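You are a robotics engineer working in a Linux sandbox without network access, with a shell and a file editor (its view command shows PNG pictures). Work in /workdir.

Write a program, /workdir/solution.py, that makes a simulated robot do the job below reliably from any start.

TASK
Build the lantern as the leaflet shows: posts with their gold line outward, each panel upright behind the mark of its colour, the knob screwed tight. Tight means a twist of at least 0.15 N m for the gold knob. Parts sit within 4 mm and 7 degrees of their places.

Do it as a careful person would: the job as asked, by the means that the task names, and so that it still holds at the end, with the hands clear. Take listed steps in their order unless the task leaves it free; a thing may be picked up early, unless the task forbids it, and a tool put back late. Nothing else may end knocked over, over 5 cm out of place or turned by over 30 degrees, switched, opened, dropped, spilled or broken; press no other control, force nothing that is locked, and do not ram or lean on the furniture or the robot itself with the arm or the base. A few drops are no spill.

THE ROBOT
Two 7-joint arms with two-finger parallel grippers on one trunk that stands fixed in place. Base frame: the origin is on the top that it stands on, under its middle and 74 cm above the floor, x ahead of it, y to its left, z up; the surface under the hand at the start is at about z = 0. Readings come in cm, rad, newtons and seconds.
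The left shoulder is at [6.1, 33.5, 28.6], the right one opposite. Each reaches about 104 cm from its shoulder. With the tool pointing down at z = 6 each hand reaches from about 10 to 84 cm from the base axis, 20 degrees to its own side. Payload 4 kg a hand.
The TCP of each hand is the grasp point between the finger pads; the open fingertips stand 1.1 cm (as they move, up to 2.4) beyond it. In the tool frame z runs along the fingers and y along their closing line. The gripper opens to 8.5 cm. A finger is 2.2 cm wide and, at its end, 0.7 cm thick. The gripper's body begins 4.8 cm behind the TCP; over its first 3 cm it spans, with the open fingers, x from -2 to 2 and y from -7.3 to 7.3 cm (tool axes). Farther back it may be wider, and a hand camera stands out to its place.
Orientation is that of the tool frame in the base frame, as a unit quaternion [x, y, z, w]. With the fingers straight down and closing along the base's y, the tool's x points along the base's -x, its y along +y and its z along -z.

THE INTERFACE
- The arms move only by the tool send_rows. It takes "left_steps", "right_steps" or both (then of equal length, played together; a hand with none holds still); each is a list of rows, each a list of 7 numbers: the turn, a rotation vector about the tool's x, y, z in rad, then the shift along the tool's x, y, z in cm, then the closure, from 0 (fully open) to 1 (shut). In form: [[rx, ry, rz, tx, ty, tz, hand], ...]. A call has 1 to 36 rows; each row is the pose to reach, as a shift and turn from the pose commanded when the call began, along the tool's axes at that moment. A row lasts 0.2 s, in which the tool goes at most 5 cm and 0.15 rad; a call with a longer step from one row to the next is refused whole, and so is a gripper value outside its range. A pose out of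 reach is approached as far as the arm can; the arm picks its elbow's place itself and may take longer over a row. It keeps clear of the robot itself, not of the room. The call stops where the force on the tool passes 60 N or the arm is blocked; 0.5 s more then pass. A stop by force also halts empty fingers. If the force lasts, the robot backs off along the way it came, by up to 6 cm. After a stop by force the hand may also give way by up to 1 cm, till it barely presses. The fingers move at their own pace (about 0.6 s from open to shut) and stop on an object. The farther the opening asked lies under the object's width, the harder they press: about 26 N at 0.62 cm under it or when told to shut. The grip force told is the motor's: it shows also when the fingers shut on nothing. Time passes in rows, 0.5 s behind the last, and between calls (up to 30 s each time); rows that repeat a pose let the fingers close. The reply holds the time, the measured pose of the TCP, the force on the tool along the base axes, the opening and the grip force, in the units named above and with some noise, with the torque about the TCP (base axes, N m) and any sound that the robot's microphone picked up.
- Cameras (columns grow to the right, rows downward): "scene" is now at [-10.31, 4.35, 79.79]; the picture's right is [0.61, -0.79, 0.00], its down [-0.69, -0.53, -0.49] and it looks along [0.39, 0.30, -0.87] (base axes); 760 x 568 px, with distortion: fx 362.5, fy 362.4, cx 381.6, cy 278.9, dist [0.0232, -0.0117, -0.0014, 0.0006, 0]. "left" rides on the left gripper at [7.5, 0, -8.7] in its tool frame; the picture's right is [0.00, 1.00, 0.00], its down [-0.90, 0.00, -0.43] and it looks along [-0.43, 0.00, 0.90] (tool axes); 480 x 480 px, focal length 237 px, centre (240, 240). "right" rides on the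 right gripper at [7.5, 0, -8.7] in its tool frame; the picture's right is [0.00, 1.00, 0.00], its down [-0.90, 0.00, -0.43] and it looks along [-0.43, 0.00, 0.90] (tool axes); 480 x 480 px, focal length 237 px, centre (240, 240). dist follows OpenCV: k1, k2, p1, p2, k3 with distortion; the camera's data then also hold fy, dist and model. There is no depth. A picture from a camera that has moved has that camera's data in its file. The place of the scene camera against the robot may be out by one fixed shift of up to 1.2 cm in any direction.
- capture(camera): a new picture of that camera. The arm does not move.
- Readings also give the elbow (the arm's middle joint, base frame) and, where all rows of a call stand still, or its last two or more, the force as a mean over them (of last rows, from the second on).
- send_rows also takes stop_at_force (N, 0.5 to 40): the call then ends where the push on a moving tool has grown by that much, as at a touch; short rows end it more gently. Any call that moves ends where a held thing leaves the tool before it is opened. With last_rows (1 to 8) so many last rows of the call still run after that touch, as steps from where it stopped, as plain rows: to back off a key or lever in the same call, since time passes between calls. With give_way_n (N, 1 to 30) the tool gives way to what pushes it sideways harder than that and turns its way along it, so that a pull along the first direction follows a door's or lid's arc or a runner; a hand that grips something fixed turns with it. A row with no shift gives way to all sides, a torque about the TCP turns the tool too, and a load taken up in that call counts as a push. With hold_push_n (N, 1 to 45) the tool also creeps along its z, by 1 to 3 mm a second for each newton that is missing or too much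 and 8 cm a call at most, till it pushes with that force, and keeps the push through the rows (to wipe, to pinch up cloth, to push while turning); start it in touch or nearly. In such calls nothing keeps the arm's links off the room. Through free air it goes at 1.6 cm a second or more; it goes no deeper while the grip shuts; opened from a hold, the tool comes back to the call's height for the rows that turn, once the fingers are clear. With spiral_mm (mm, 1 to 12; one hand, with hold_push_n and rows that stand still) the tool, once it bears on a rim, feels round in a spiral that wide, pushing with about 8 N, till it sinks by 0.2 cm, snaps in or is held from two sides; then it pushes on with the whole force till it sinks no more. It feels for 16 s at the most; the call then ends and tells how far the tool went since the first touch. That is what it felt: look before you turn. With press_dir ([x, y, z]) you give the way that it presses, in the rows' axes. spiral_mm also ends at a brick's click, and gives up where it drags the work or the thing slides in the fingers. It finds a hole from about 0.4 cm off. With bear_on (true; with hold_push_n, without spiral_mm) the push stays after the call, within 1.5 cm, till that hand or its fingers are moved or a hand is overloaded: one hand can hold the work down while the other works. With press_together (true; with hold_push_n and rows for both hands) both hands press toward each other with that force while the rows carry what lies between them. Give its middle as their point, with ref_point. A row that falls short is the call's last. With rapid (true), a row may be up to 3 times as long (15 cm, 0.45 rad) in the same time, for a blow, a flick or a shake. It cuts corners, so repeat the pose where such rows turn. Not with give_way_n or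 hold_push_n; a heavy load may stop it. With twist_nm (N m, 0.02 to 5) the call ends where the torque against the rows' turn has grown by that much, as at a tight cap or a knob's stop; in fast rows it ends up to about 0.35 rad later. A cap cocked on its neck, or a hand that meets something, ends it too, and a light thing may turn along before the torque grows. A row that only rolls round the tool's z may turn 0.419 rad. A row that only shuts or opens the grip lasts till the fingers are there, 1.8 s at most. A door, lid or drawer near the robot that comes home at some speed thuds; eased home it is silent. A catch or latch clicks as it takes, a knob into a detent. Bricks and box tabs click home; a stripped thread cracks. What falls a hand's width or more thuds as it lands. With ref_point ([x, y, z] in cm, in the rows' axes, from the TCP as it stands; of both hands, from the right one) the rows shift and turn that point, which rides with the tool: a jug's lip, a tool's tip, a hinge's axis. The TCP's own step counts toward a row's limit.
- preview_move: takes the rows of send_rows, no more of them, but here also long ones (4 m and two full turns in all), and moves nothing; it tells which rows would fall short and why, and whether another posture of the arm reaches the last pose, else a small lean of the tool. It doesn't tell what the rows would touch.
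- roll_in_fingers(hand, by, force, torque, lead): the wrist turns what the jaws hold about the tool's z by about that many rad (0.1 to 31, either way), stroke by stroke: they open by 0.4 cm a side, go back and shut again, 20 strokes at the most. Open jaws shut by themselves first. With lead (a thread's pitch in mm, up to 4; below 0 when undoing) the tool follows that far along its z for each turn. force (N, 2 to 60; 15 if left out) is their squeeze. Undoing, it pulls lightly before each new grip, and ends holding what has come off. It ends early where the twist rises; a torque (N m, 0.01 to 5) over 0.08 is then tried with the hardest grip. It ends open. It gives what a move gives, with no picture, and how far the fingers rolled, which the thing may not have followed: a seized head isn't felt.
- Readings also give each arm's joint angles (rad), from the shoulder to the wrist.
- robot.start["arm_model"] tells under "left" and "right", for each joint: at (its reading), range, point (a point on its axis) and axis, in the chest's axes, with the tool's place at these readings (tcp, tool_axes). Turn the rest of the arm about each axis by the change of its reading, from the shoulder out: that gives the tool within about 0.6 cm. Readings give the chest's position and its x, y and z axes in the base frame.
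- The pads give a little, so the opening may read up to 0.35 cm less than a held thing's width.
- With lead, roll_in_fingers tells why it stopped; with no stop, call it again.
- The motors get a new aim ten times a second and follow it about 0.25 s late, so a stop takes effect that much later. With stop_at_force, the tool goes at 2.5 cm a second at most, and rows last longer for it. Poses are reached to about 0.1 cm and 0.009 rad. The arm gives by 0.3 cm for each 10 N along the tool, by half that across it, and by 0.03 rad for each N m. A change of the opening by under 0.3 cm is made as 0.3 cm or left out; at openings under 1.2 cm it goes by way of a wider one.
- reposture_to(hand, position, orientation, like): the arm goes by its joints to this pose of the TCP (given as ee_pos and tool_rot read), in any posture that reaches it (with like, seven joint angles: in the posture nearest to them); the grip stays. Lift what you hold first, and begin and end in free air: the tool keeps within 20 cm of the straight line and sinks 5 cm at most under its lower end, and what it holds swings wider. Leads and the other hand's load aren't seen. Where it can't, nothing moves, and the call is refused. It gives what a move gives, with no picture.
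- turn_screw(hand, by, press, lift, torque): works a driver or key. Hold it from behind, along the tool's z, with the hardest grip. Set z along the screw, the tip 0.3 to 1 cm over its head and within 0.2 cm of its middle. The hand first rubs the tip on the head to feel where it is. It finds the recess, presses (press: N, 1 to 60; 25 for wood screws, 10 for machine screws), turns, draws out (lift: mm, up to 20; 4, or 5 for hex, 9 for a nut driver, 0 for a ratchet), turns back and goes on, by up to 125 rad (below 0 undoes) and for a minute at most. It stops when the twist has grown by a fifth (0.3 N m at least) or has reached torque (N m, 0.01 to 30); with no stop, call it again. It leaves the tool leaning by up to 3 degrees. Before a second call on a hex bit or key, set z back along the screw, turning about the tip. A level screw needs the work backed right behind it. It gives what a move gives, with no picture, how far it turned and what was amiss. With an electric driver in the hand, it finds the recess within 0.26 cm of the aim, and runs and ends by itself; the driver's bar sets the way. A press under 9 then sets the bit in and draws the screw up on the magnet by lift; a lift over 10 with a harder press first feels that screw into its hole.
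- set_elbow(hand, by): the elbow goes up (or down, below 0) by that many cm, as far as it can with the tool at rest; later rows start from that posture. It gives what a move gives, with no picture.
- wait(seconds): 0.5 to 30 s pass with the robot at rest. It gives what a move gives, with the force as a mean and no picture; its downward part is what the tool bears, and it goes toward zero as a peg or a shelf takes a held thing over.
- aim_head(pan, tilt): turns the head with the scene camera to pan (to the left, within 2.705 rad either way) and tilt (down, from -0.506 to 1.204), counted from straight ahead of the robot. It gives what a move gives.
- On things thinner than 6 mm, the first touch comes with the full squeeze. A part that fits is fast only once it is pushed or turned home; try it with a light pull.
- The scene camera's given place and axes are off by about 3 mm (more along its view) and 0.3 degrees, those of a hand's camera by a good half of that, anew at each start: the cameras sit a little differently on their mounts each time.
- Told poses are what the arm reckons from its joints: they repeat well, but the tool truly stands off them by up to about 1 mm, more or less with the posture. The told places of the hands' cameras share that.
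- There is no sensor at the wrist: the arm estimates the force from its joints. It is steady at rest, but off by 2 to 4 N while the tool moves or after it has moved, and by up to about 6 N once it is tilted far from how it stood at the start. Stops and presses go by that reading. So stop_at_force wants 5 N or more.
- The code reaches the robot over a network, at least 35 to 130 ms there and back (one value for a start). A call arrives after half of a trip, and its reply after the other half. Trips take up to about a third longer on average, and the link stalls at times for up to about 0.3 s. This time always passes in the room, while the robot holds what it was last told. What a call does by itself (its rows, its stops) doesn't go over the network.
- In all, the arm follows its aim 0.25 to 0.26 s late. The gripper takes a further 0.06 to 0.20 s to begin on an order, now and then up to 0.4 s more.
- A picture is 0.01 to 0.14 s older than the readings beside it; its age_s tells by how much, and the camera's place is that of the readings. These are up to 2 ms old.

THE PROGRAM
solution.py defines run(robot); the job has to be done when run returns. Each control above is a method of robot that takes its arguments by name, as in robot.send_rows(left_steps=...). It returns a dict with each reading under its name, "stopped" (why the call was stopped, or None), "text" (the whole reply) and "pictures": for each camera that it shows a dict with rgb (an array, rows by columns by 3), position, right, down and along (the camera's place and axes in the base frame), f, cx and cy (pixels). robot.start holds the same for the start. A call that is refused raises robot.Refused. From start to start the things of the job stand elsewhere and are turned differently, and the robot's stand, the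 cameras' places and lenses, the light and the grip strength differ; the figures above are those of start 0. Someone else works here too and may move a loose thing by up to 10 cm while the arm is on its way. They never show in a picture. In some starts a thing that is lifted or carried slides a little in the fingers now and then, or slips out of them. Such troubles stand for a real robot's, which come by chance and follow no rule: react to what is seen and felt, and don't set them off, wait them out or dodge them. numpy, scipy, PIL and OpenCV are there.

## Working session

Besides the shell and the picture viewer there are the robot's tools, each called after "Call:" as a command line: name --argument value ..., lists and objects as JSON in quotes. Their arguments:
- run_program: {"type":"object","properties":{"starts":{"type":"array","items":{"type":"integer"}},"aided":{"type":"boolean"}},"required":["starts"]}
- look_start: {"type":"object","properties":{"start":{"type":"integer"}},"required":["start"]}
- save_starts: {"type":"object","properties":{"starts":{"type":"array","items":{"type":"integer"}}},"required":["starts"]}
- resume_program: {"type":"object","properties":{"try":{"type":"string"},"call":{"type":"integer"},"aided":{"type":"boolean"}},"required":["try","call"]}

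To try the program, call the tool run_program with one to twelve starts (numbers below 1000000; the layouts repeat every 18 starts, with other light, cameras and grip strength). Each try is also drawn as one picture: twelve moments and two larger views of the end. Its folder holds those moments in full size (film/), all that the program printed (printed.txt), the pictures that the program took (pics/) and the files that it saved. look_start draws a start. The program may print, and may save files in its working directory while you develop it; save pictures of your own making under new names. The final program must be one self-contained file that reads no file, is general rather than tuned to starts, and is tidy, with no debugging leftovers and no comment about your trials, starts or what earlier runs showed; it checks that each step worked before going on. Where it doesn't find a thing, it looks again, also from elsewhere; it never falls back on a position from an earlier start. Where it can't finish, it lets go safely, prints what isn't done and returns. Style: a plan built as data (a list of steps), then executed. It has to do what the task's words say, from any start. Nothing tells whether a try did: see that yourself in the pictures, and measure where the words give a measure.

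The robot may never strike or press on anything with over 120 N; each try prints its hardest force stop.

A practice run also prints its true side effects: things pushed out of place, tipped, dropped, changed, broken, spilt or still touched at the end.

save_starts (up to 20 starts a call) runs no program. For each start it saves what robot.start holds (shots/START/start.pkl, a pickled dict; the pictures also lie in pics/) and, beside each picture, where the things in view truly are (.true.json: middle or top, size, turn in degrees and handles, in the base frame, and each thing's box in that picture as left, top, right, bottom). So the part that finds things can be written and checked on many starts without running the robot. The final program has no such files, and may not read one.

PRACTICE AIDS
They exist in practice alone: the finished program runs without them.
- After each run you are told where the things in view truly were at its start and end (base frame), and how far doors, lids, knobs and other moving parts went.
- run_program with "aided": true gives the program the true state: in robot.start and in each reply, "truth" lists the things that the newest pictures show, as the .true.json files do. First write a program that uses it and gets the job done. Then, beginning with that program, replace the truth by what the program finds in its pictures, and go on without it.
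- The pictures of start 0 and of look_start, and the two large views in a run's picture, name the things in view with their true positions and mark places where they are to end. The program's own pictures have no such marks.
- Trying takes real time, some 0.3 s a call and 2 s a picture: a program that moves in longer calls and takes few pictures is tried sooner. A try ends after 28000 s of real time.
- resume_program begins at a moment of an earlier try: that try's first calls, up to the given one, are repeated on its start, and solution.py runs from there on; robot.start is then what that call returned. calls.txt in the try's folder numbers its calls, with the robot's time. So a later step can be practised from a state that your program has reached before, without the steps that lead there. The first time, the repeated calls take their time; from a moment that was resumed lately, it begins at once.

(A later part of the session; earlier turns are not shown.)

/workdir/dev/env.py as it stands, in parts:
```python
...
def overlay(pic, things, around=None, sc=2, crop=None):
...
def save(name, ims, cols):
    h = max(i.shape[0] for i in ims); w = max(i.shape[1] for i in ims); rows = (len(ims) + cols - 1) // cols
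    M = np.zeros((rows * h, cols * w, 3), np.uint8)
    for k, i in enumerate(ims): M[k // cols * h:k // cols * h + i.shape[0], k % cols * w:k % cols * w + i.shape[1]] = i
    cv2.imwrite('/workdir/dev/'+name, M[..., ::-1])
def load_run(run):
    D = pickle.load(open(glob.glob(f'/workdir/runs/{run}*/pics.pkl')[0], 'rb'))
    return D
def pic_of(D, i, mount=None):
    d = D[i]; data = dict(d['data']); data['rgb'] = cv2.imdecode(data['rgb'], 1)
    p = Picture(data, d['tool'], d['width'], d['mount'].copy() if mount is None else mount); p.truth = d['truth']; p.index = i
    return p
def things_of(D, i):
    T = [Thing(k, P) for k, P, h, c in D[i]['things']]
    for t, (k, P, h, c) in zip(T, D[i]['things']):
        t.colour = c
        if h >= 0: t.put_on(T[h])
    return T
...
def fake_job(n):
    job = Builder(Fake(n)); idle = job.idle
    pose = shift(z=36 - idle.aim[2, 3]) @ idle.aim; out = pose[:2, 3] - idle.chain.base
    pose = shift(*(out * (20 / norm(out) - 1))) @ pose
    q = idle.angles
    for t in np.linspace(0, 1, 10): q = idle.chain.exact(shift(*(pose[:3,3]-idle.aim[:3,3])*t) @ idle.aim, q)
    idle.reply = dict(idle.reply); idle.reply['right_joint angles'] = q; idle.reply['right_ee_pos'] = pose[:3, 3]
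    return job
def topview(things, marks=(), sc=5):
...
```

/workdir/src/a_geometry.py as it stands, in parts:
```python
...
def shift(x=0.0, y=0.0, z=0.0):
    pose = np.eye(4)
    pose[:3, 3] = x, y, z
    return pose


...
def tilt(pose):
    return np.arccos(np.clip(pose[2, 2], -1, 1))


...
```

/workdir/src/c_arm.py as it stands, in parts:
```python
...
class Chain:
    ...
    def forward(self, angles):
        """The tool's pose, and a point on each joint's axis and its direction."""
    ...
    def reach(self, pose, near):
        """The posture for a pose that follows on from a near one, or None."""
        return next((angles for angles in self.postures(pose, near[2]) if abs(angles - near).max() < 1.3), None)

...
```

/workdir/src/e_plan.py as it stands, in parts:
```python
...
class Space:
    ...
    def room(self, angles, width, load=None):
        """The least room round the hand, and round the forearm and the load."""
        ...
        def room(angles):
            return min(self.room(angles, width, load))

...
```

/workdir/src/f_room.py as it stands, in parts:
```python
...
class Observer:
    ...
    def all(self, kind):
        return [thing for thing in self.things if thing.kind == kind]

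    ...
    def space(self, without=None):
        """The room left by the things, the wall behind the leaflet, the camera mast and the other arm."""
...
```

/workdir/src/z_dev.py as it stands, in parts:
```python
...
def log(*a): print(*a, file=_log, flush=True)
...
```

View /workdir/dev/o.png

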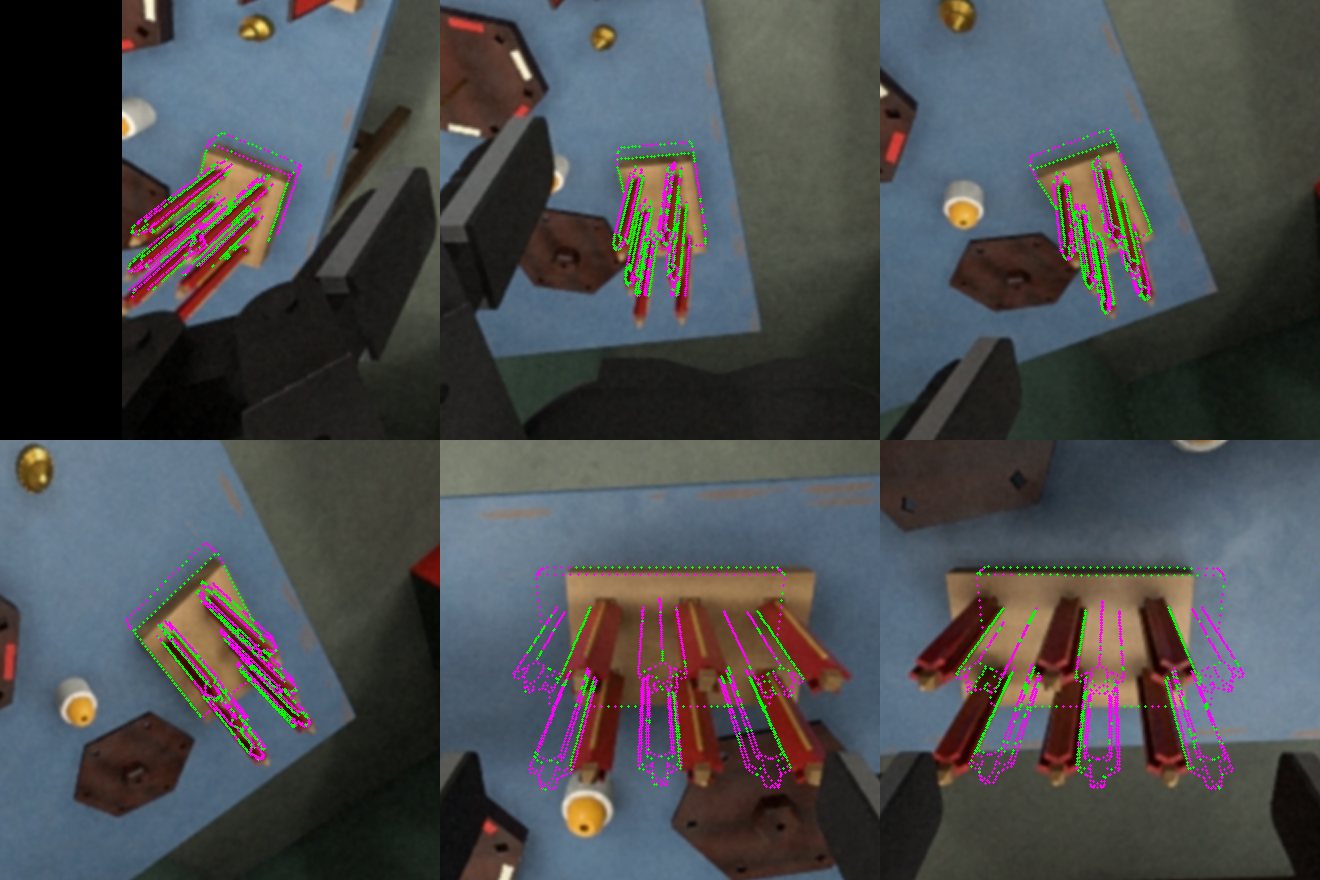

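```bash
cd /workdir; cat > dev/shares.py <<'E'
import re,glob,sys,collections,numpy as np
S=collections.defaultdict(list)
for f in [g for r in sys.argv[1:] for g in glob.glob(f'/workdir/runs/{r}*/log.txt')]:
    ctx=''
    for l in open(f):
        if l[0].isupper(): ctx=l.split()[0]
        m=re.match(r'  fit (.*?) \[.*?\] s([\d.]+)',l)
        if m and ctx not in('SURVEY','FIND_LOST','EXAMINE'): S[(m[1],ctx)].append((float(m[2]),f.split('/')[-2]))
for k in sorted(S):
    v=np.array([x[0] for x in S[k]]); print(k,len(v),np.percentile(v,[0,5,25,50,100]).round(2), [x[1][-2:]+':%.2f'%x[0] for x in sorted(S[k])[:4]])
E
python dev/shares.py 021 022
```

```text
('crown', 'ASSEMBLE') 1 [0.96 0.96 0.96 0.96 0.96] ['23:0.96']
('crown', 'CHECK_SEATED') 2 [0.85 0.85 0.87 0.89 0.93] ['18:0.85', '23:0.93']
('crown', 'RECOVER') 27 [0.68 0.7  0.72 0.79 0.89] ['35:0.68', '35:0.70', '35:0.70', '35:0.71']
('foot', 'ASSEMBLE') 50 [0.62 0.65 0.7  0.75 0.94] ['35:0.62', '35:0.63', '25:0.65', '35:0.65']
('foot', 'CHECK_SEATED') 54 [0.59 0.63 0.68 0.72 0.86] ['35:0.59', '35:0.60', '35:0.61', '23:0.64']
('foot', 'LOWER') 3 [0.72 0.73 0.79 0.86 0.88] ['23:0.72', '25:0.86', '18:0.88']
('foot', 'READ_FOOT') 6 [0.86 0.86 0.88 0.9  0.92] ['35:0.86', '25:0.87', '21:0.89', '18:0.90']
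('foot', 'RECOVER') 27 [0.58 0.59 0.64 0.72 0.85] ['35:0.58', '35:0.59', '35:0.59', '35:0.60']
('foot', 'SET_ASIDE') 2 [0.72 0.73 0.77 0.82 0.91] ['25:0.72', '18:0.91']
('knob', 'CHECK_SEATED') 2 [0.6  0.6  0.62 0.64 0.68] ['18:0.60', '23:0.68']
('knob', 'LOWER') 2 [0.81 0.81 0.81 0.81 0.81] ['23:0.81', '23:0.81']
('knob', 'RECOVER') 27 [0.55 0.58 0.64 0.75 0.93] ['18:0.55', '35:0.58', '35:0.59', '35:0.60']
('knob', 'SET_ASIDE') 1 [0.74 0.74 0.74 0.74 0.74] ['23:0.74']
('lamp', 'ASSEMBLE') 5 [0.72 0.74 0.81 0.83 0.92] ['35:0.72', '18:0.81', '21:0.83', '23:0.92']
('lamp', 'CHECK_SEATED') 6 [0.85 0.85 0.86 0.9  0.95] ['18:0.85', '25:0.85', '21:0.90', '23:0.90']
('lamp', 'LOWER') 2 [0.8  0.8  0.81 0.82 0.83] ['25:0.80', '25:0.83']
('lamp', 'SET_ASIDE') 1 [0.75 0.75 0.75 0.75 0.75] ['25:0.75']
('panel', 'ASSEMBLE') 16 [0.35 0.4  0.48 0.55 0.88] ['25:0.35', '35:0.42', '35:0.43', '25:0.47']
('panel', 'CHECK_SEATED') 17 [0.24 0.32 0.56 0.69 0.86] ['35:0.24', '25:0.34', '23:0.53', '25:0.53']
('panel', 'RECOVER') 5 [0.54 0.54 0.54 0.56 0.6 ] ['25:0.54', '25:0.54', '25:0.56', '25:0.58']
('panel', 'SET_ASIDE') 1 [0.53 0.53 0.53 0.53 0.53] ['25:0.53']
('panel rack', 'ASSEMBLE') 16 [0.59 0.6  0.78 0.82 0.93] ['25:0.59', '35:0.61', '25:0.65', '25:0.78']
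('panel rack', 'CHECK_SEATED') 1 [0.84 0.84 0.84 0.84 0.84] ['18:0.84']
('panel rack', 'READ_PANELS') 6 [0.52 0.58 0.76 0.8  0.9 ] ['25:0.52', '18:0.75', '35:0.79', '21:0.81']
('panel rack', 'RECOVER') 27 [0.55 0.72 0.8  0.87 0.95] ['25:0.55', '25:0.71', '25:0.73', '25:0.74']
('panel rack', 'SET_ASIDE') 1 [0.76 0.76 0.76 0.76 0.76] ['25:0.76']
('post', 'ASSEMBLE') 34 [0.17 0.21 0.61 0.66 0.79] ['21:0.17', '21:0.18', '21:0.23', '21:0.25']
('post', 'CHECK_SEATED') 27 [0.55 0.59 0.64 0.71 0.85] ['25:0.55', '35:0.59', '35:0.60', '25:0.62']
('post', 'READ_POSTS') 36 [0.2  0.27 0.61 0.74 0.85] ['21:0.20', '21:0.25', '21:0.28', '21:0.34']
('post', 'RECOVER') 1 [0.12 0.12 0.12 0.12 0.12] ['29:0.12']
('post', 'SET_ASIDE') 2 [0.12 0.15 0.28 0.44 0.76] ['29:0.12', '29:0.76']
('post rack', 'ASSEMBLE') 34 [0.48 0.55 0.84 0.91 0.97] ['21:0.48', '21:0.54', '21:0.56', '21:0.56']
('post rack', 'CHECK_SEATED') 1 [0.9 0.9 0.9 0.9 0.9] ['18:0.90']
('post rack', 'READ_POSTS') 6 [0.48 0.55 0.79 0.82 0.91] ['21:0.48', '25:0.78', '35:0.81', '18:0.84']
('post rack', 'RECOVER') 27 [0.56 0.64 0.77 0.83 0.93] ['18:0.56', '21:0.63', '21:0.65', '21:0.68']
('roof', 'ASSEMBLE') 1 [0.83 0.83 0.83 0.83 0.83] ['23:0.83']
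('roof', 'CHECK_SEATED') 2 [0.83 0.83 0.84 0.84 0.86] ['18:0.83', '23:0.86']
('roof', 'RECOVER') 27 [0.61 0.62 0.74 0.81 0.87] ['25:0.61', '25:0.61', '25:0.65', '25:0.66']
```

```bash
cd /workdir; grep -n "TROUBLE\|RECOVER" runs/022_start18/log.txt | head -20; grep -n "TROUBLE" runs/022_start29/log.txt | head; cat runs/022_start29/printed.txt | head -20
```

```text
218:  TROUBLE assemble there is no clear way for the arm
219:RECOVER #393
228:  TROUBLE assemble there is no clear way for the arm
229:RECOVER #411
238:  TROUBLE assemble there is no clear way for the arm
239:RECOVER #429
248:  TROUBLE assemble there is no clear way for the arm
249:RECOVER #447
258:  TROUBLE assemble there is no clear way for the arm
259:RECOVER #465
268:  TROUBLE assemble there is no clear way for the arm
125:  TROUBLE assemble the part slipped out of the fingers
151:  TROUBLE set_aside the fingers did not close on the post as expected
152:  TROUBLE assemble the fingers did not close on the post as expected
168:  TROUBLE set_aside the post is not where it was
169:  TROUBLE assemble the post is not where it was
203:  TROUBLE find_lost the post is lost
204:  TROUBLE recover the post is lost
238:  TROUBLE find_lost the post is lost
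239:  TROUBLE recover the post is lost
273:  TROUBLE find_lost the post is lost
set post 4: the part slipped out of the fingers
set post 4: the fingers did not close on the post as expected
set post 4: the post is not where it was
set post 4: the post is lost
set post 4: the post is lost
set post 4: the post is lost
Not done: set post 4; set post 5; set post 6; slide in red panel 1; slide in red panel 2; slide in red panel 3; slide in cream panel 1; slide in cream panel 2; slide in cream panel 3; put on the crown; put on the roof; screw the knob tight; take the hand clear
```

```bash
cd /workdir; ls -d runs/02[12]*; sed -n 200,232p runs/022_start18/log.txt | cut -c1-220; echo; sed -n 118,172p runs/022_start29/log.txt | cut -c1-200
```

```text
runs/021_start1
runs/021_start10
runs/021_start11
runs/021_start13
runs/021_start14
runs/021_start15
runs/021_start16
runs/021_start2
runs/021_start4
runs/021_start5
runs/021_start6
runs/021_start8
runs/022_start18
runs/022_start21
runs/022_start23
runs/022_start25
runs/022_start29
runs/022_start35
LOWER #356
  best post [98] [0.81 0.76 0.68] d [-0.00 0.14 0.05] [13 3 -7] z 5.64 T [0.10 -0.04 -0.14] yaw 0.8 tilt 0/1
   #359 send t609 [23.62 44.08 13.09] e [-0.03 0.05 0.94] F [-1 1 2] w 1.57 TOUCH
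CHECK_SEATED #361 post
  fit foot [99, 100] s0.67 d [0.03 0.05 0.00] [0 0 -2] z -0.00 T [0.07 -0.07 0.05] yaw 0.5 tilt 0/0
  fit post [99, 100] s0.74 d [0.09 0.01 0.11] [6 -3 -16] z 0.71 T [0.07 -0.09 -0.10] yaw 1.4 tilt 0/0
ASSEMBLE #365 panel
 moves panel ['8.7@40', '10.7@40'] q [0.37 0.50 0.00 2.42 -0.41 0.90 -0.14] [0.24 0.49 0.00 2.02 0.52 1.20 0.48] 0.1s
  fit panel rack [101, 102] s0.93 d [0.00 -0.05 0.00] [0 0 4] z 0.00 
  fit panel [101, 102] s0.88 d [0.01 0.03 0.00] [-53 0 0] z 0.60 T [0.03 0.04 0.01] yaw 0.2 tilt 2/3
  fit foot [103, 104] s0.78 d [-0.02 -0.09 -0.00] [0 0 -2] z 0.00 T [0.04 0.02 0.05] yaw 0.6 tilt 0/0
LOWER #383
  best panel [105] [0.86 0.57 0.45] d [-0.03 0.02 0.01] [-34 0 2] z 15.99 T [0.03 0.03 0.02] yaw 0.2 tilt 3/2
CHECK_SEATED #389 panel
  fit foot [106, 107] s0.69 d [-0.04 -0.11 -0.00] [0 0 -1] z 0.00 T [0.05 0.05 0.05] yaw 0.6 tilt 0/0
  fit panel [106, 107] s0.74 d [0.01 0.13 0.22] [35 2 1] z 2.22 T [-0.05 0.12 -0.21] yaw -0.5 tilt 0/2
ASSEMBLE #393 panel
 moves panel ['10.6@40'] q [2.23 0.54 -0.40 2.38 0.51 1.02 -0.08] [-0.78 0.73 0.00 1.51 -0.17 1.58 -0.20] 0.1s
  TROUBLE assemble there is no clear way for the arm
RECOVER #393
  fit roof [113, 114] s0.82 d [-0.05 -0.02 0.00] [0 0 -0] z 0.00 T [0.09 0.05 0.00] yaw 0.1 tilt 0/0
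  fit foot [113, 114] s0.72 d [0.00 0.04 0.00] [0 0 -0] z 0.00 T [0.07 0.02 0.05] yaw 0.6 tilt 0/0
  fit crown [113, 114] s0.82 d [0.01 -0.01 0.00] [0 0 -1] z 0.00 T [0.06 0.04 0.00] yaw -0.4 tilt 0/0
  fit post rack [113, 114] s0.85 d [-0.05 0.22 0.00] [0 0 2] z 0.00 
  fit panel rack [113, 114] s0.86 d [-0.03 0.09 0.00] [0 0 -4] z 0.00 
  fit knob [113, 114] s0.68 d [-0.02 -0.01 0.00] [-0 0 0] z -0.00 
ASSEMBLE #411 panel
 moves panel ['11.4@40'] q [2.23 0.54 -0.40 2.38 0.51 1.02 -0.08] [-0.78 0.73 0.00 1.51 -0.17 1.58 -0.20] 0.1s
  TROUBLE assemble there is no clear way for the arm
RECOVER #411
  fit roof [120, 121] s0.79 d [0.01 -0.01 0.00] [0 0 3] z 0.00 T [0.08 0.06 0.00] yaw -0.0 tilt 0/0
  fit foot [120, 121] s0.69 d [-0.06 0.03 0.00] [0 0 -2] z 0.00 T [0.13 0.03 0.05] yaw 0.7 tilt 0/0
  fit crown [120, 121] s0.81 d [-0.06 -0.02 0.00] [0 0 1] z 0.00 T [0.10 0.09 0.00] yaw -0.4 tilt 0/0

  fit foot [50, 51] s0.83 d [-0.02 0.03 0.00] [0 0 -2] z 0.00 T [0.03 -0.05 0.05] yaw 0.5 tilt 0/0
  fit post [50, 51] s0.74 d [0.04 -0.02 0.06] [0 -2 -11] z 0.66 T [0.03 -0.04 -0.06] yaw 1.1 tilt 0/0
ASSEMBLE #172 post
 moves post ['2.7@-10', '3.7@0', '4.1@-10'] q [-0.81 0.58 0.00 1.68 -0.02 0.70 0.07] [-0.20 0.63 0.00 1.59 0.19 0.99 -2.07] 1.5s
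  fit post rack [53, 54] s0.97 d [0.05 0.01 0.00] [0 0 1] z 0.00 
  fit post [53, 54] s0.74 d [-0.06 0.06 -0.00] [0 0 -7] z 0.90 T [0.08 -0.01 -0.10] yaw -0.0 tilt 0/0
   #187 repo t365 [40.98 69.56 34.63] e [1.53 1.69 -4.00] F [-1 -1 1] w 0.0 heard: thud stopped (left hand): the held thing left the tool; the commanded pose is now the measured one
  TROUBLE assemble the part slipped out of the fingers
RECOVER #187
  fit roof [60, 61] s0.87 d [0.21 -0.05 0.00] [0 0 -6] z 0.00 T [0.05 -0.07 0.00] yaw 0.3 tilt 0/0
  fit foot [60, 61] s0.82 d [0.00 -0.04 0.00] [0 0 1] z 0.00 T [0.01 -0.02 0.05] yaw 0.4 tilt 0/0
  fit crown [60, 61] s0.87 d [0.39 -0.09 0.00] [0 0 4] z 0.00 T [0.10 0.04 0.00] yaw 0.4 tilt 0/0
  fit post rack [60, 61] s0.88 d [0.00 0.14 0.00] [0 0 -1] z 0.00 
  fit panel rack [60, 61] s0.95 d [-0.03 0.05 0.00] [0 0 -1] z 0.00 
  fit knob [60, 61] s0.93 d [0.00 0.25 0.16] [14 0 -0] z 1.33 T [0.05 -0.03 -0.03] yaw -0.0 tilt 90/90
FIND_LOST #204 post
  fit post [64, 65] s0.32 d [0.02 0.04 -0.01] [1 4 7] z 0.89 T [3.53 -3.62 -0.09] yaw 0.6 tilt 0/0
  fit post [64, 65] s0.22 d [-0.01 0.08 0.02] [-4 4 1] z 0.62 T [-0.45 7.03 -0.02] yaw -59.6 tilt 0/0
  search post
  fallen post 0.45 [41.5 70.2 3.1] 99
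  fit post [64, 65] s0.79 d [0.11 0.15 -0.02] [10 -4 8] z 2.97 T [-0.00 -0.01 -0.10] yaw 0.1 tilt 98/98
  fit post [64, 65] s0.69 d [0.02 -0.25 0.22] [8 15 132] z 2.80 T [-0.09 0.07 0.15] yaw -178.7 tilt 98/99
  fit post [64, 65] s0.68 d [0.04 0.03 -0.45] [-57 -4 -155] z 0.72 T [0.02 0.16 0.16] yaw -178.7 tilt 98/81
  fit post [64, 65] s0.70 d [0.11 -0.21 -0.44] [19 -0 90] z 0.76 T [0.11 0.07 0.18] yaw -1.2 tilt 98/82
  fit post [64, 65] s0.65 d [0.22 1.32 0.14] [182 -26 -89] z 0.99 T [-0.55 -0.33 0.04] yaw -178.5 tilt 98/82
EXAMINE #213 post
  fit post [68, 69] s0.72 d [0.03 0.04 -0.02] [-1 0 -38] z 2.93 T [-0.00 -0.05 -0.05] yaw -0.2 tilt 98/98
  best post [68, 69] [1.16 1.11 0.91] d [0.01 -0.01 0.00] [0 0 -4] z 2.94 T [0.00 -0.06 -0.06] yaw -0.2 tilt 98/98
  fit post [68, 69] s0.77 d [0.00 -0.00 -0.00] [-1 -0 -1] z 2.94 T [0.00 -0.06 -0.06] yaw -0.2 tilt 98/98
ASSEMBLE #221 post
SET_ASIDE #221 post
 moves post ['6.1@65'] q [-1.41 0.80 0.00 2.35 -1.79 0.75 2.42] [-1.64 0.90 0.00 1.95 -1.07 1.26 -0.28] 0.5s
  fit post [70, 71] s0.76 d [0.01 -0.01 0.05] [-0 2 0] z 2.94 T [0.06 -0.05 -0.06] yaw -0.1 tilt 98/98
  TROUBLE set_aside the fingers did not close on the post as expected
  TROUBLE assemble the fingers did not close on the post as expected
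RECOVER #231
   #234 send t488 [27.04 63.28 34.01] e [-0.04 -0.07 0.01] F [-1 -1 -1] w 8.51 heard: thud, thud, thud
  fit roof [77, 78] s0.86 d [-0.00 -0.00 0.00] [0 0 0] z 0.00 T [0.05 -0.07 0.00] yaw 0.3 tilt 0/0
  fit foot [77, 78] s0.82 d [-0.01 0.00 0.00] [0 0 1] z 0.00 T [0.02 -0.02 0.05] yaw 0.4 tilt 0/0
  fit crown [77, 78] s0.86 d [-0.03 0.00 0.00] [0 0 1] z 0.00 T [0.13 0.05 0.00] yaw 0.4 tilt 0/0
  fit post rack [77, 78] s0.93 d [-0.01 -0.07 0.00] [0 0 -3] z 0.00 
  fit panel rack [77, 78] s0.89 d [-0.00 -0.00 0.00] [0 0 0] z 0.00 
  fit knob [77, 78] s0.92 d [0.00 -0.03 -0.01] [1 0 -0] z 1.33 T [0.07 -0.01 -0.03] yaw 0.0 tilt 90/90
  fit post [77, 78] s0.12 d [-0.11 -0.04 0.26] [-0 4 1] z 2.94 T [9.80 1.89 5.64] yaw 2.2 tilt 0/98
  search post
ASSEMBLE #248 post
SET_ASIDE #248 post
 moves post ['6.1@65'] q [-1.41 0.80 0.00 2.35 -1.79 0.75 2.41] [-1.64 0.90 0.00 1.94 -1.06 1.26 -0.28] 0.8s
  fit post [79, 80] s0.12 d [0.12 -0.03 0.26] [1 -12 -2] z 2.94 T [9.88 1.79 5.64] yaw 1.2 tilt 0/98
  search post
  TROUBLE set_aside the post is not where it was
  TROUBLE assemble the post is not where it was
RECOVER #256
  fit roof [86, 87] s0.85 d [0.02 -0.02 0.00] [0 0 -0] z 0.00 T [0.02 -0.06 0.00] yaw 0.3 tilt 0/0
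  fit foot [86, 87] s0.82 d [0.03 -0.01 0.00] [0 0 1] z 0.00 T [-0.01 -0.03 0.05] yaw 0.3 tilt 0/0
```

```bash
cd /workdir; sed -n 222,236p runs/022_start29/calls.txt | cut -c1-250; ls runs/022_start29 runs/022_start29/film; cd dev; cat > t19.py <<'E'
exec(open('/workdir/dev/env.py').read())
D = load_run('022_start29')
ims=[]
for i in (66,67,68,69,70,71):
    T = things_of(D, 71)
    part=[t for t in T if t.kind=='post' and tilt(t.pose)>.3][0]
    p = pic_of(D, i)
    ims.append(overlay(p, [part], T, sc=2, crop=(part.middle, 110)))
save('o.png', ims, 3)
print(part.pose, D[71]['tool'])
E
python t19.py
```

```text
222 466.7 s reposture_to
223 469.6 s reposture_to
224 471.4 s send_rows
225 471.5 s capture
226 473.2 s send_rows
227 473.2 s capture
228 474.7 s send_rows
229 478.4 s send_rows
230 480.2 s send_rows
231 481.9 s send_rows
232 483.5 s send_rows
233 486.5 s send_rows
234 488.3 s send_rows
235 499.9 s reposture_to
236 499.9 s capture
runs/022_start29:
calls.txt
film
film.png
log.txt
pics
pics.pkl
printed.txt
solution.py

runs/022_start29/film:
00_0s.png
01_25s.png
02_85s.png
03_112s.png
04_142s.png
05_210s.png
06_266s.png
07_377s.png
08_486s.png
09_609s.png
10_872s.png
11_956s.png
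[[-0.658  0.08  -0.748 41.477]
 [ 0.751  0.127 -0.647 70.385]
 [ 0.043 -0.989 -0.144  2.945]
 [ 0.     0.     0.     1.   ]] [[ 0.513  0.531  0.675 21.08 ]
 [ 0.699 -0.715  0.032 63.28 ]
 [ 0.499  0.455 -0.737  8.87 ]
 [ 0.     0.     0.     1.   ]]
```

View /workdir/dev/o.png

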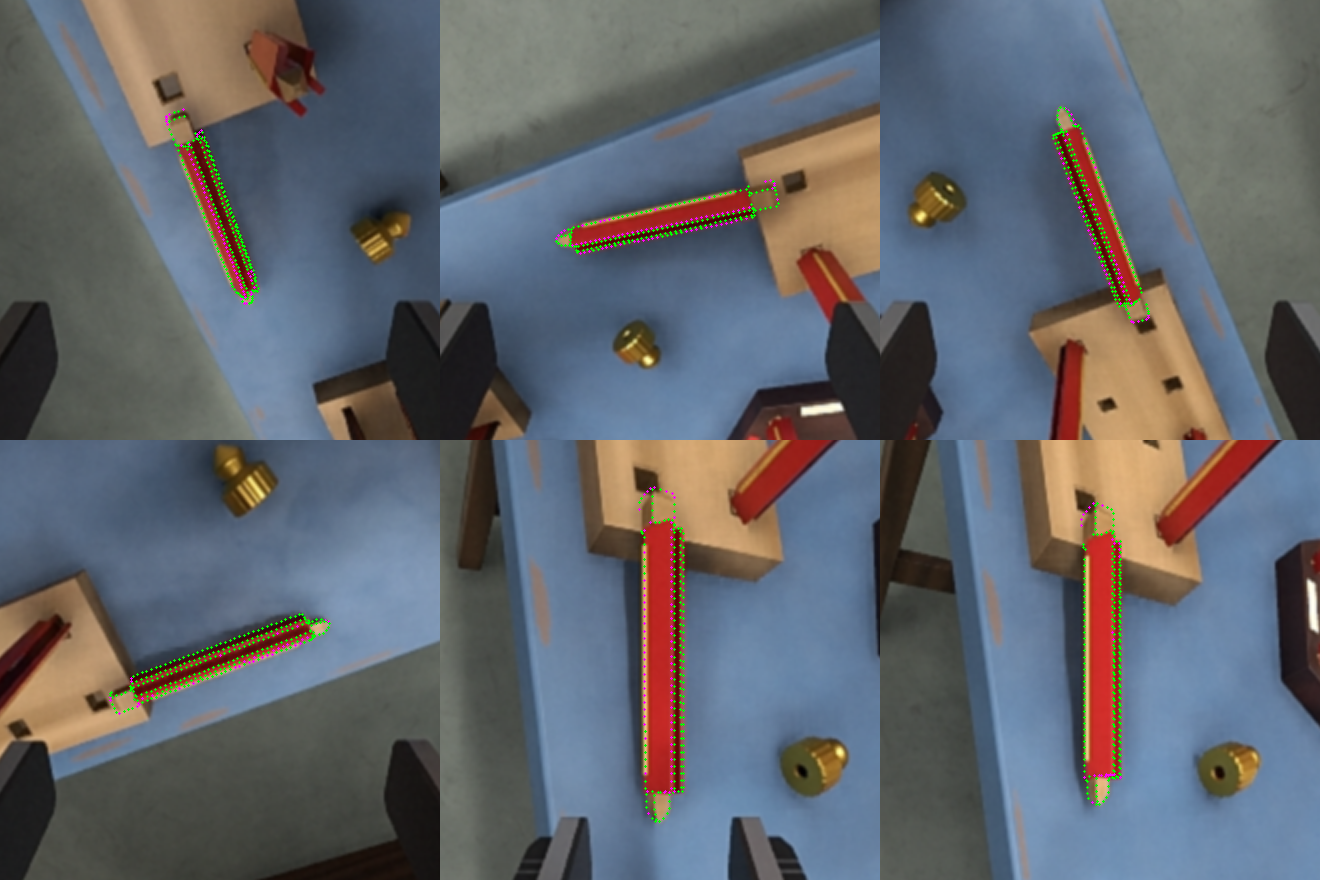

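```bash
cd /workdir/dev; cat sim.py; cat > t20.py <<'E'
exec(open('/workdir/dev/env.py').read())
D = load_run('022_start18'); job = fake_job(0)
job.things = things_of(D, 113)
print(job.idle.chain.forward(job.idle.angles)[0][:3,3], job.idle.chain.forward(job.idle.angles)[1][5])
save('o.png', [topview(job.things, [t.place for t in job.all('panel')])], 1)
for t in job.all('panel'): print(t.colour, t.place, t.holder.kind)
sp = job.space()
q = np.array([2.23,0.54,-0.40,2.38,0.51,1.02,-0.08]); P = job.chain.forward(q)[0]; print(P)
r = job.chain.reach(P @ shift(z=-7), q); print(r, sp.room(r, 7.2))
for up in (0,4,10,18,28):
    qq = job.chain.reach(shift(z=up) @ P @ shift(z=-7), q)
    print(up, qq, qq is not None and sp.room(qq, 7.2), qq is not None and sp.room(qq, 8.5))
E
python t20.py
```

```text
# kinematic dry run of the plan on surveyed layouts
exec(open('/workdir/dev/env.py').read())
class Refused(Exception): pass
def surveyed(run):
    D=load_run(run); n=int(run.split('start')[1]); job=fake_job(n%18); job.overview=P=[pic_of(D,i,job.mount) for i in range(7)]
    i=next((i for i,d in enumerate(D) if i>16 and any(c for *_,c in d['things'])),None)
    if i is not None:
        job.things=things_of(D,i)
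    else:
        for kind in KINDS:
            thing=Thing(kind,np.eye(4)); content,slots=CONTENTS.get(kind,(None,[]))
            for slot in slots: Thing(content,slot,thing)
            if job.find(thing,P,job.chain.base+(35,10),68): job.things+=thing.group
        for k,p in enumerate(job.all('panel')): p.colour='red' if k<3 else 'cream'
    job.marks=['red','cream']*3
    return job
def dry(job, verbose=False):
    arm=job.arm; arm.reply=dict(arm.reply); st=dict(swings=0,loaded=0,high=0)
    def setq(q,pose):
        arm.reply['left_joint angles']=q; arm.reply['left_ee_pos']=pose[:3,3]; arm.reply['left_tool_rot']=Rotation.from_matrix(pose[:3,:3]).as_quat(); arm.aim=pose
    def rows(poses,**o):
        for p in poses:
            q=job.chain.exact(p,arm.angles)
            if norm(unscrew(inv(p)@job.chain.forward(q)[0]))>0.3 or (abs(q)>job.chain.high).any(): raise Trouble('sim: short %s'%q)
            setq(q,p)
            if o.get('stop_at_force')==7 and job.load and (p@job.load.pose)[2,3]<job.load.move.goal[2,3]: return True
        return False
    def swing(q,pose=None):
        setq(q,job.chain.forward(q)[0] if pose is None else pose); st['swings']+=1
        if job.load: st['loaded']+=1; st['high']=max(st['high'],moved(arm.pose@job.load.pose,job.load.part.shape.solid.corners)[:,2].min())
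    def grip(w): arm.reply['left_gripper_width']=w; arm.held=0
    arm.rows,arm.swing,arm.grip=rows,swing,grip
    job.pinch=lambda move: grip(move.handling.width)
    for n in ('look_at','locate','close_views','check_seated','measure_load'): setattr(job,n,lambda *a,**k:None)
    job.examine=lambda p: True
    def look_again(): grip(OPEN); job.travel(shift(*job.chain.base,42)@shift(30)@pointing_down(0,0)@spin(Z,.5))
    job.look_again=look_again
    class P:
        free=None; maps=np.ones((1,1,1))
        def cells(s,pts,f):
            z=np.zeros(pts.shape[:-1],int); l=job.the('leaflet'); loc=moved(inv(l.pose),pts)
            ok=sum(p.cells(pts,p.free)[2]&(p.maps[p.cells(pts,p.free)[:2]+(0,)]>.5) for p in ov)>0
            for t in start: ok|=norm(pts[...,:2]-t[:2],axis=-1)<t[2]
            return z,z,ok
    ov=job.overview; start=[(*t.place[:2],t.shape.solid.radius+2) for t in job.things if t.kind in('lamp','crown','roof','knob')]; job.overview=[P()]
    job.roll=lambda *a: True; job.turn_home=lambda m: grip(4.6)
    out=[]; _m=job.moves
    def moves(*a):
        r=_m(*a)
        if r: out.append('%s%.0f@%d'%(r[0].part.kind[:2],r[0].cost,round(np.degrees(np.arcsin(-r[0].grasp[2,0])))))
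        return r
    job.moves=moves; _s=job.set_aside
    def set_aside(part,*a):
        was=part.place.copy(); n=len(out); r=_s(part,*a); out[n:]=out[n:][-1:]; out.append('[ASIDE %s %s by %.0f tilt %.0f]'%(part.kind,r,norm(part.place-was),np.degrees(tilt(part.pose)))); return r
    job.set_aside=set_aside
    rows([shift(z=k)@arm.aim for k in range(8)])
    return out,st
def play(job,out,first='put the lamp'):
    k=next(i for i,s in enumerate(PLAN) if s.name.startswith(first))
    for step in PLAN[k:]:
        for attempt in range(3):
            try:
                if attempt: job.recover()
                getattr(job,step.action.__name__)(*step.arguments); job.variety=0; break
            except Trouble as e: out.append('<<%s: %s>>'%(step.name,e))
        else: return
if __name__=='__main__':
  for run in sys.argv[1:]:
    job=surveyed(run); t0=time.time(); out,st=dry(job); play(job,out)
    print(run,'r=%.0f'%norm(job.the('foot').place[:2]-job.chain.base),'%.0fs'%(time.time()-t0),st['swings'],st['loaded'],'%.0f'%st['high'],' '.join(out),flush=True)
[ 18.9   -17.733  36.   ] [ 18.913 -17.805  66.95 ]
cream [12.123 12.266  0.6  ] panel rack
cream [ 8.16  11.722  0.6  ] panel rack
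cream [ 4.198 11.177  0.6  ] panel rack
red [33.111 41.516  2.   ] foot
red [ 7.017 20.044  0.6  ] panel rack
red [ 3.054 19.499  0.6  ] panel rack
[[-0.758 -0.132  0.639  2.782]
 [-0.1    0.991  0.086 19.804]
 [-0.645  0.002 -0.764 11.494]
 [ 0.     0.     0.     1.   ]]
[ 2.292  0.414 -0.4    2.216  0.361  1.26   0.054] (np.float64(4.0), np.float64(5.0))
0 [ 2.292  0.414 -0.4    2.216  0.361  1.26   0.054] (np.float64(4.0), np.float64(5.0)) (np.float64(3.7130592790867976), np.float64(5.0))
4 [ 2.279  0.313 -0.4    2.165  0.319  1.388  0.133] (np.float64(4.0), np.float64(5.0)) (np.float64(3.7146766220333607), np.float64(5.0))
10 [ 2.258  0.189 -0.4    2.064  0.283  1.583  0.236] (np.float64(4.0), np.float64(5.0)) (np.float64(3.7263871691246244), np.float64(5.0))
18 [ 2.231  0.077 -0.4    1.893  0.273  1.837  0.352] (np.float64(3.425866554130365), np.float64(5.0)) (np.float64(3.0897445070715692), np.float64(5.0))
28 None False False
```

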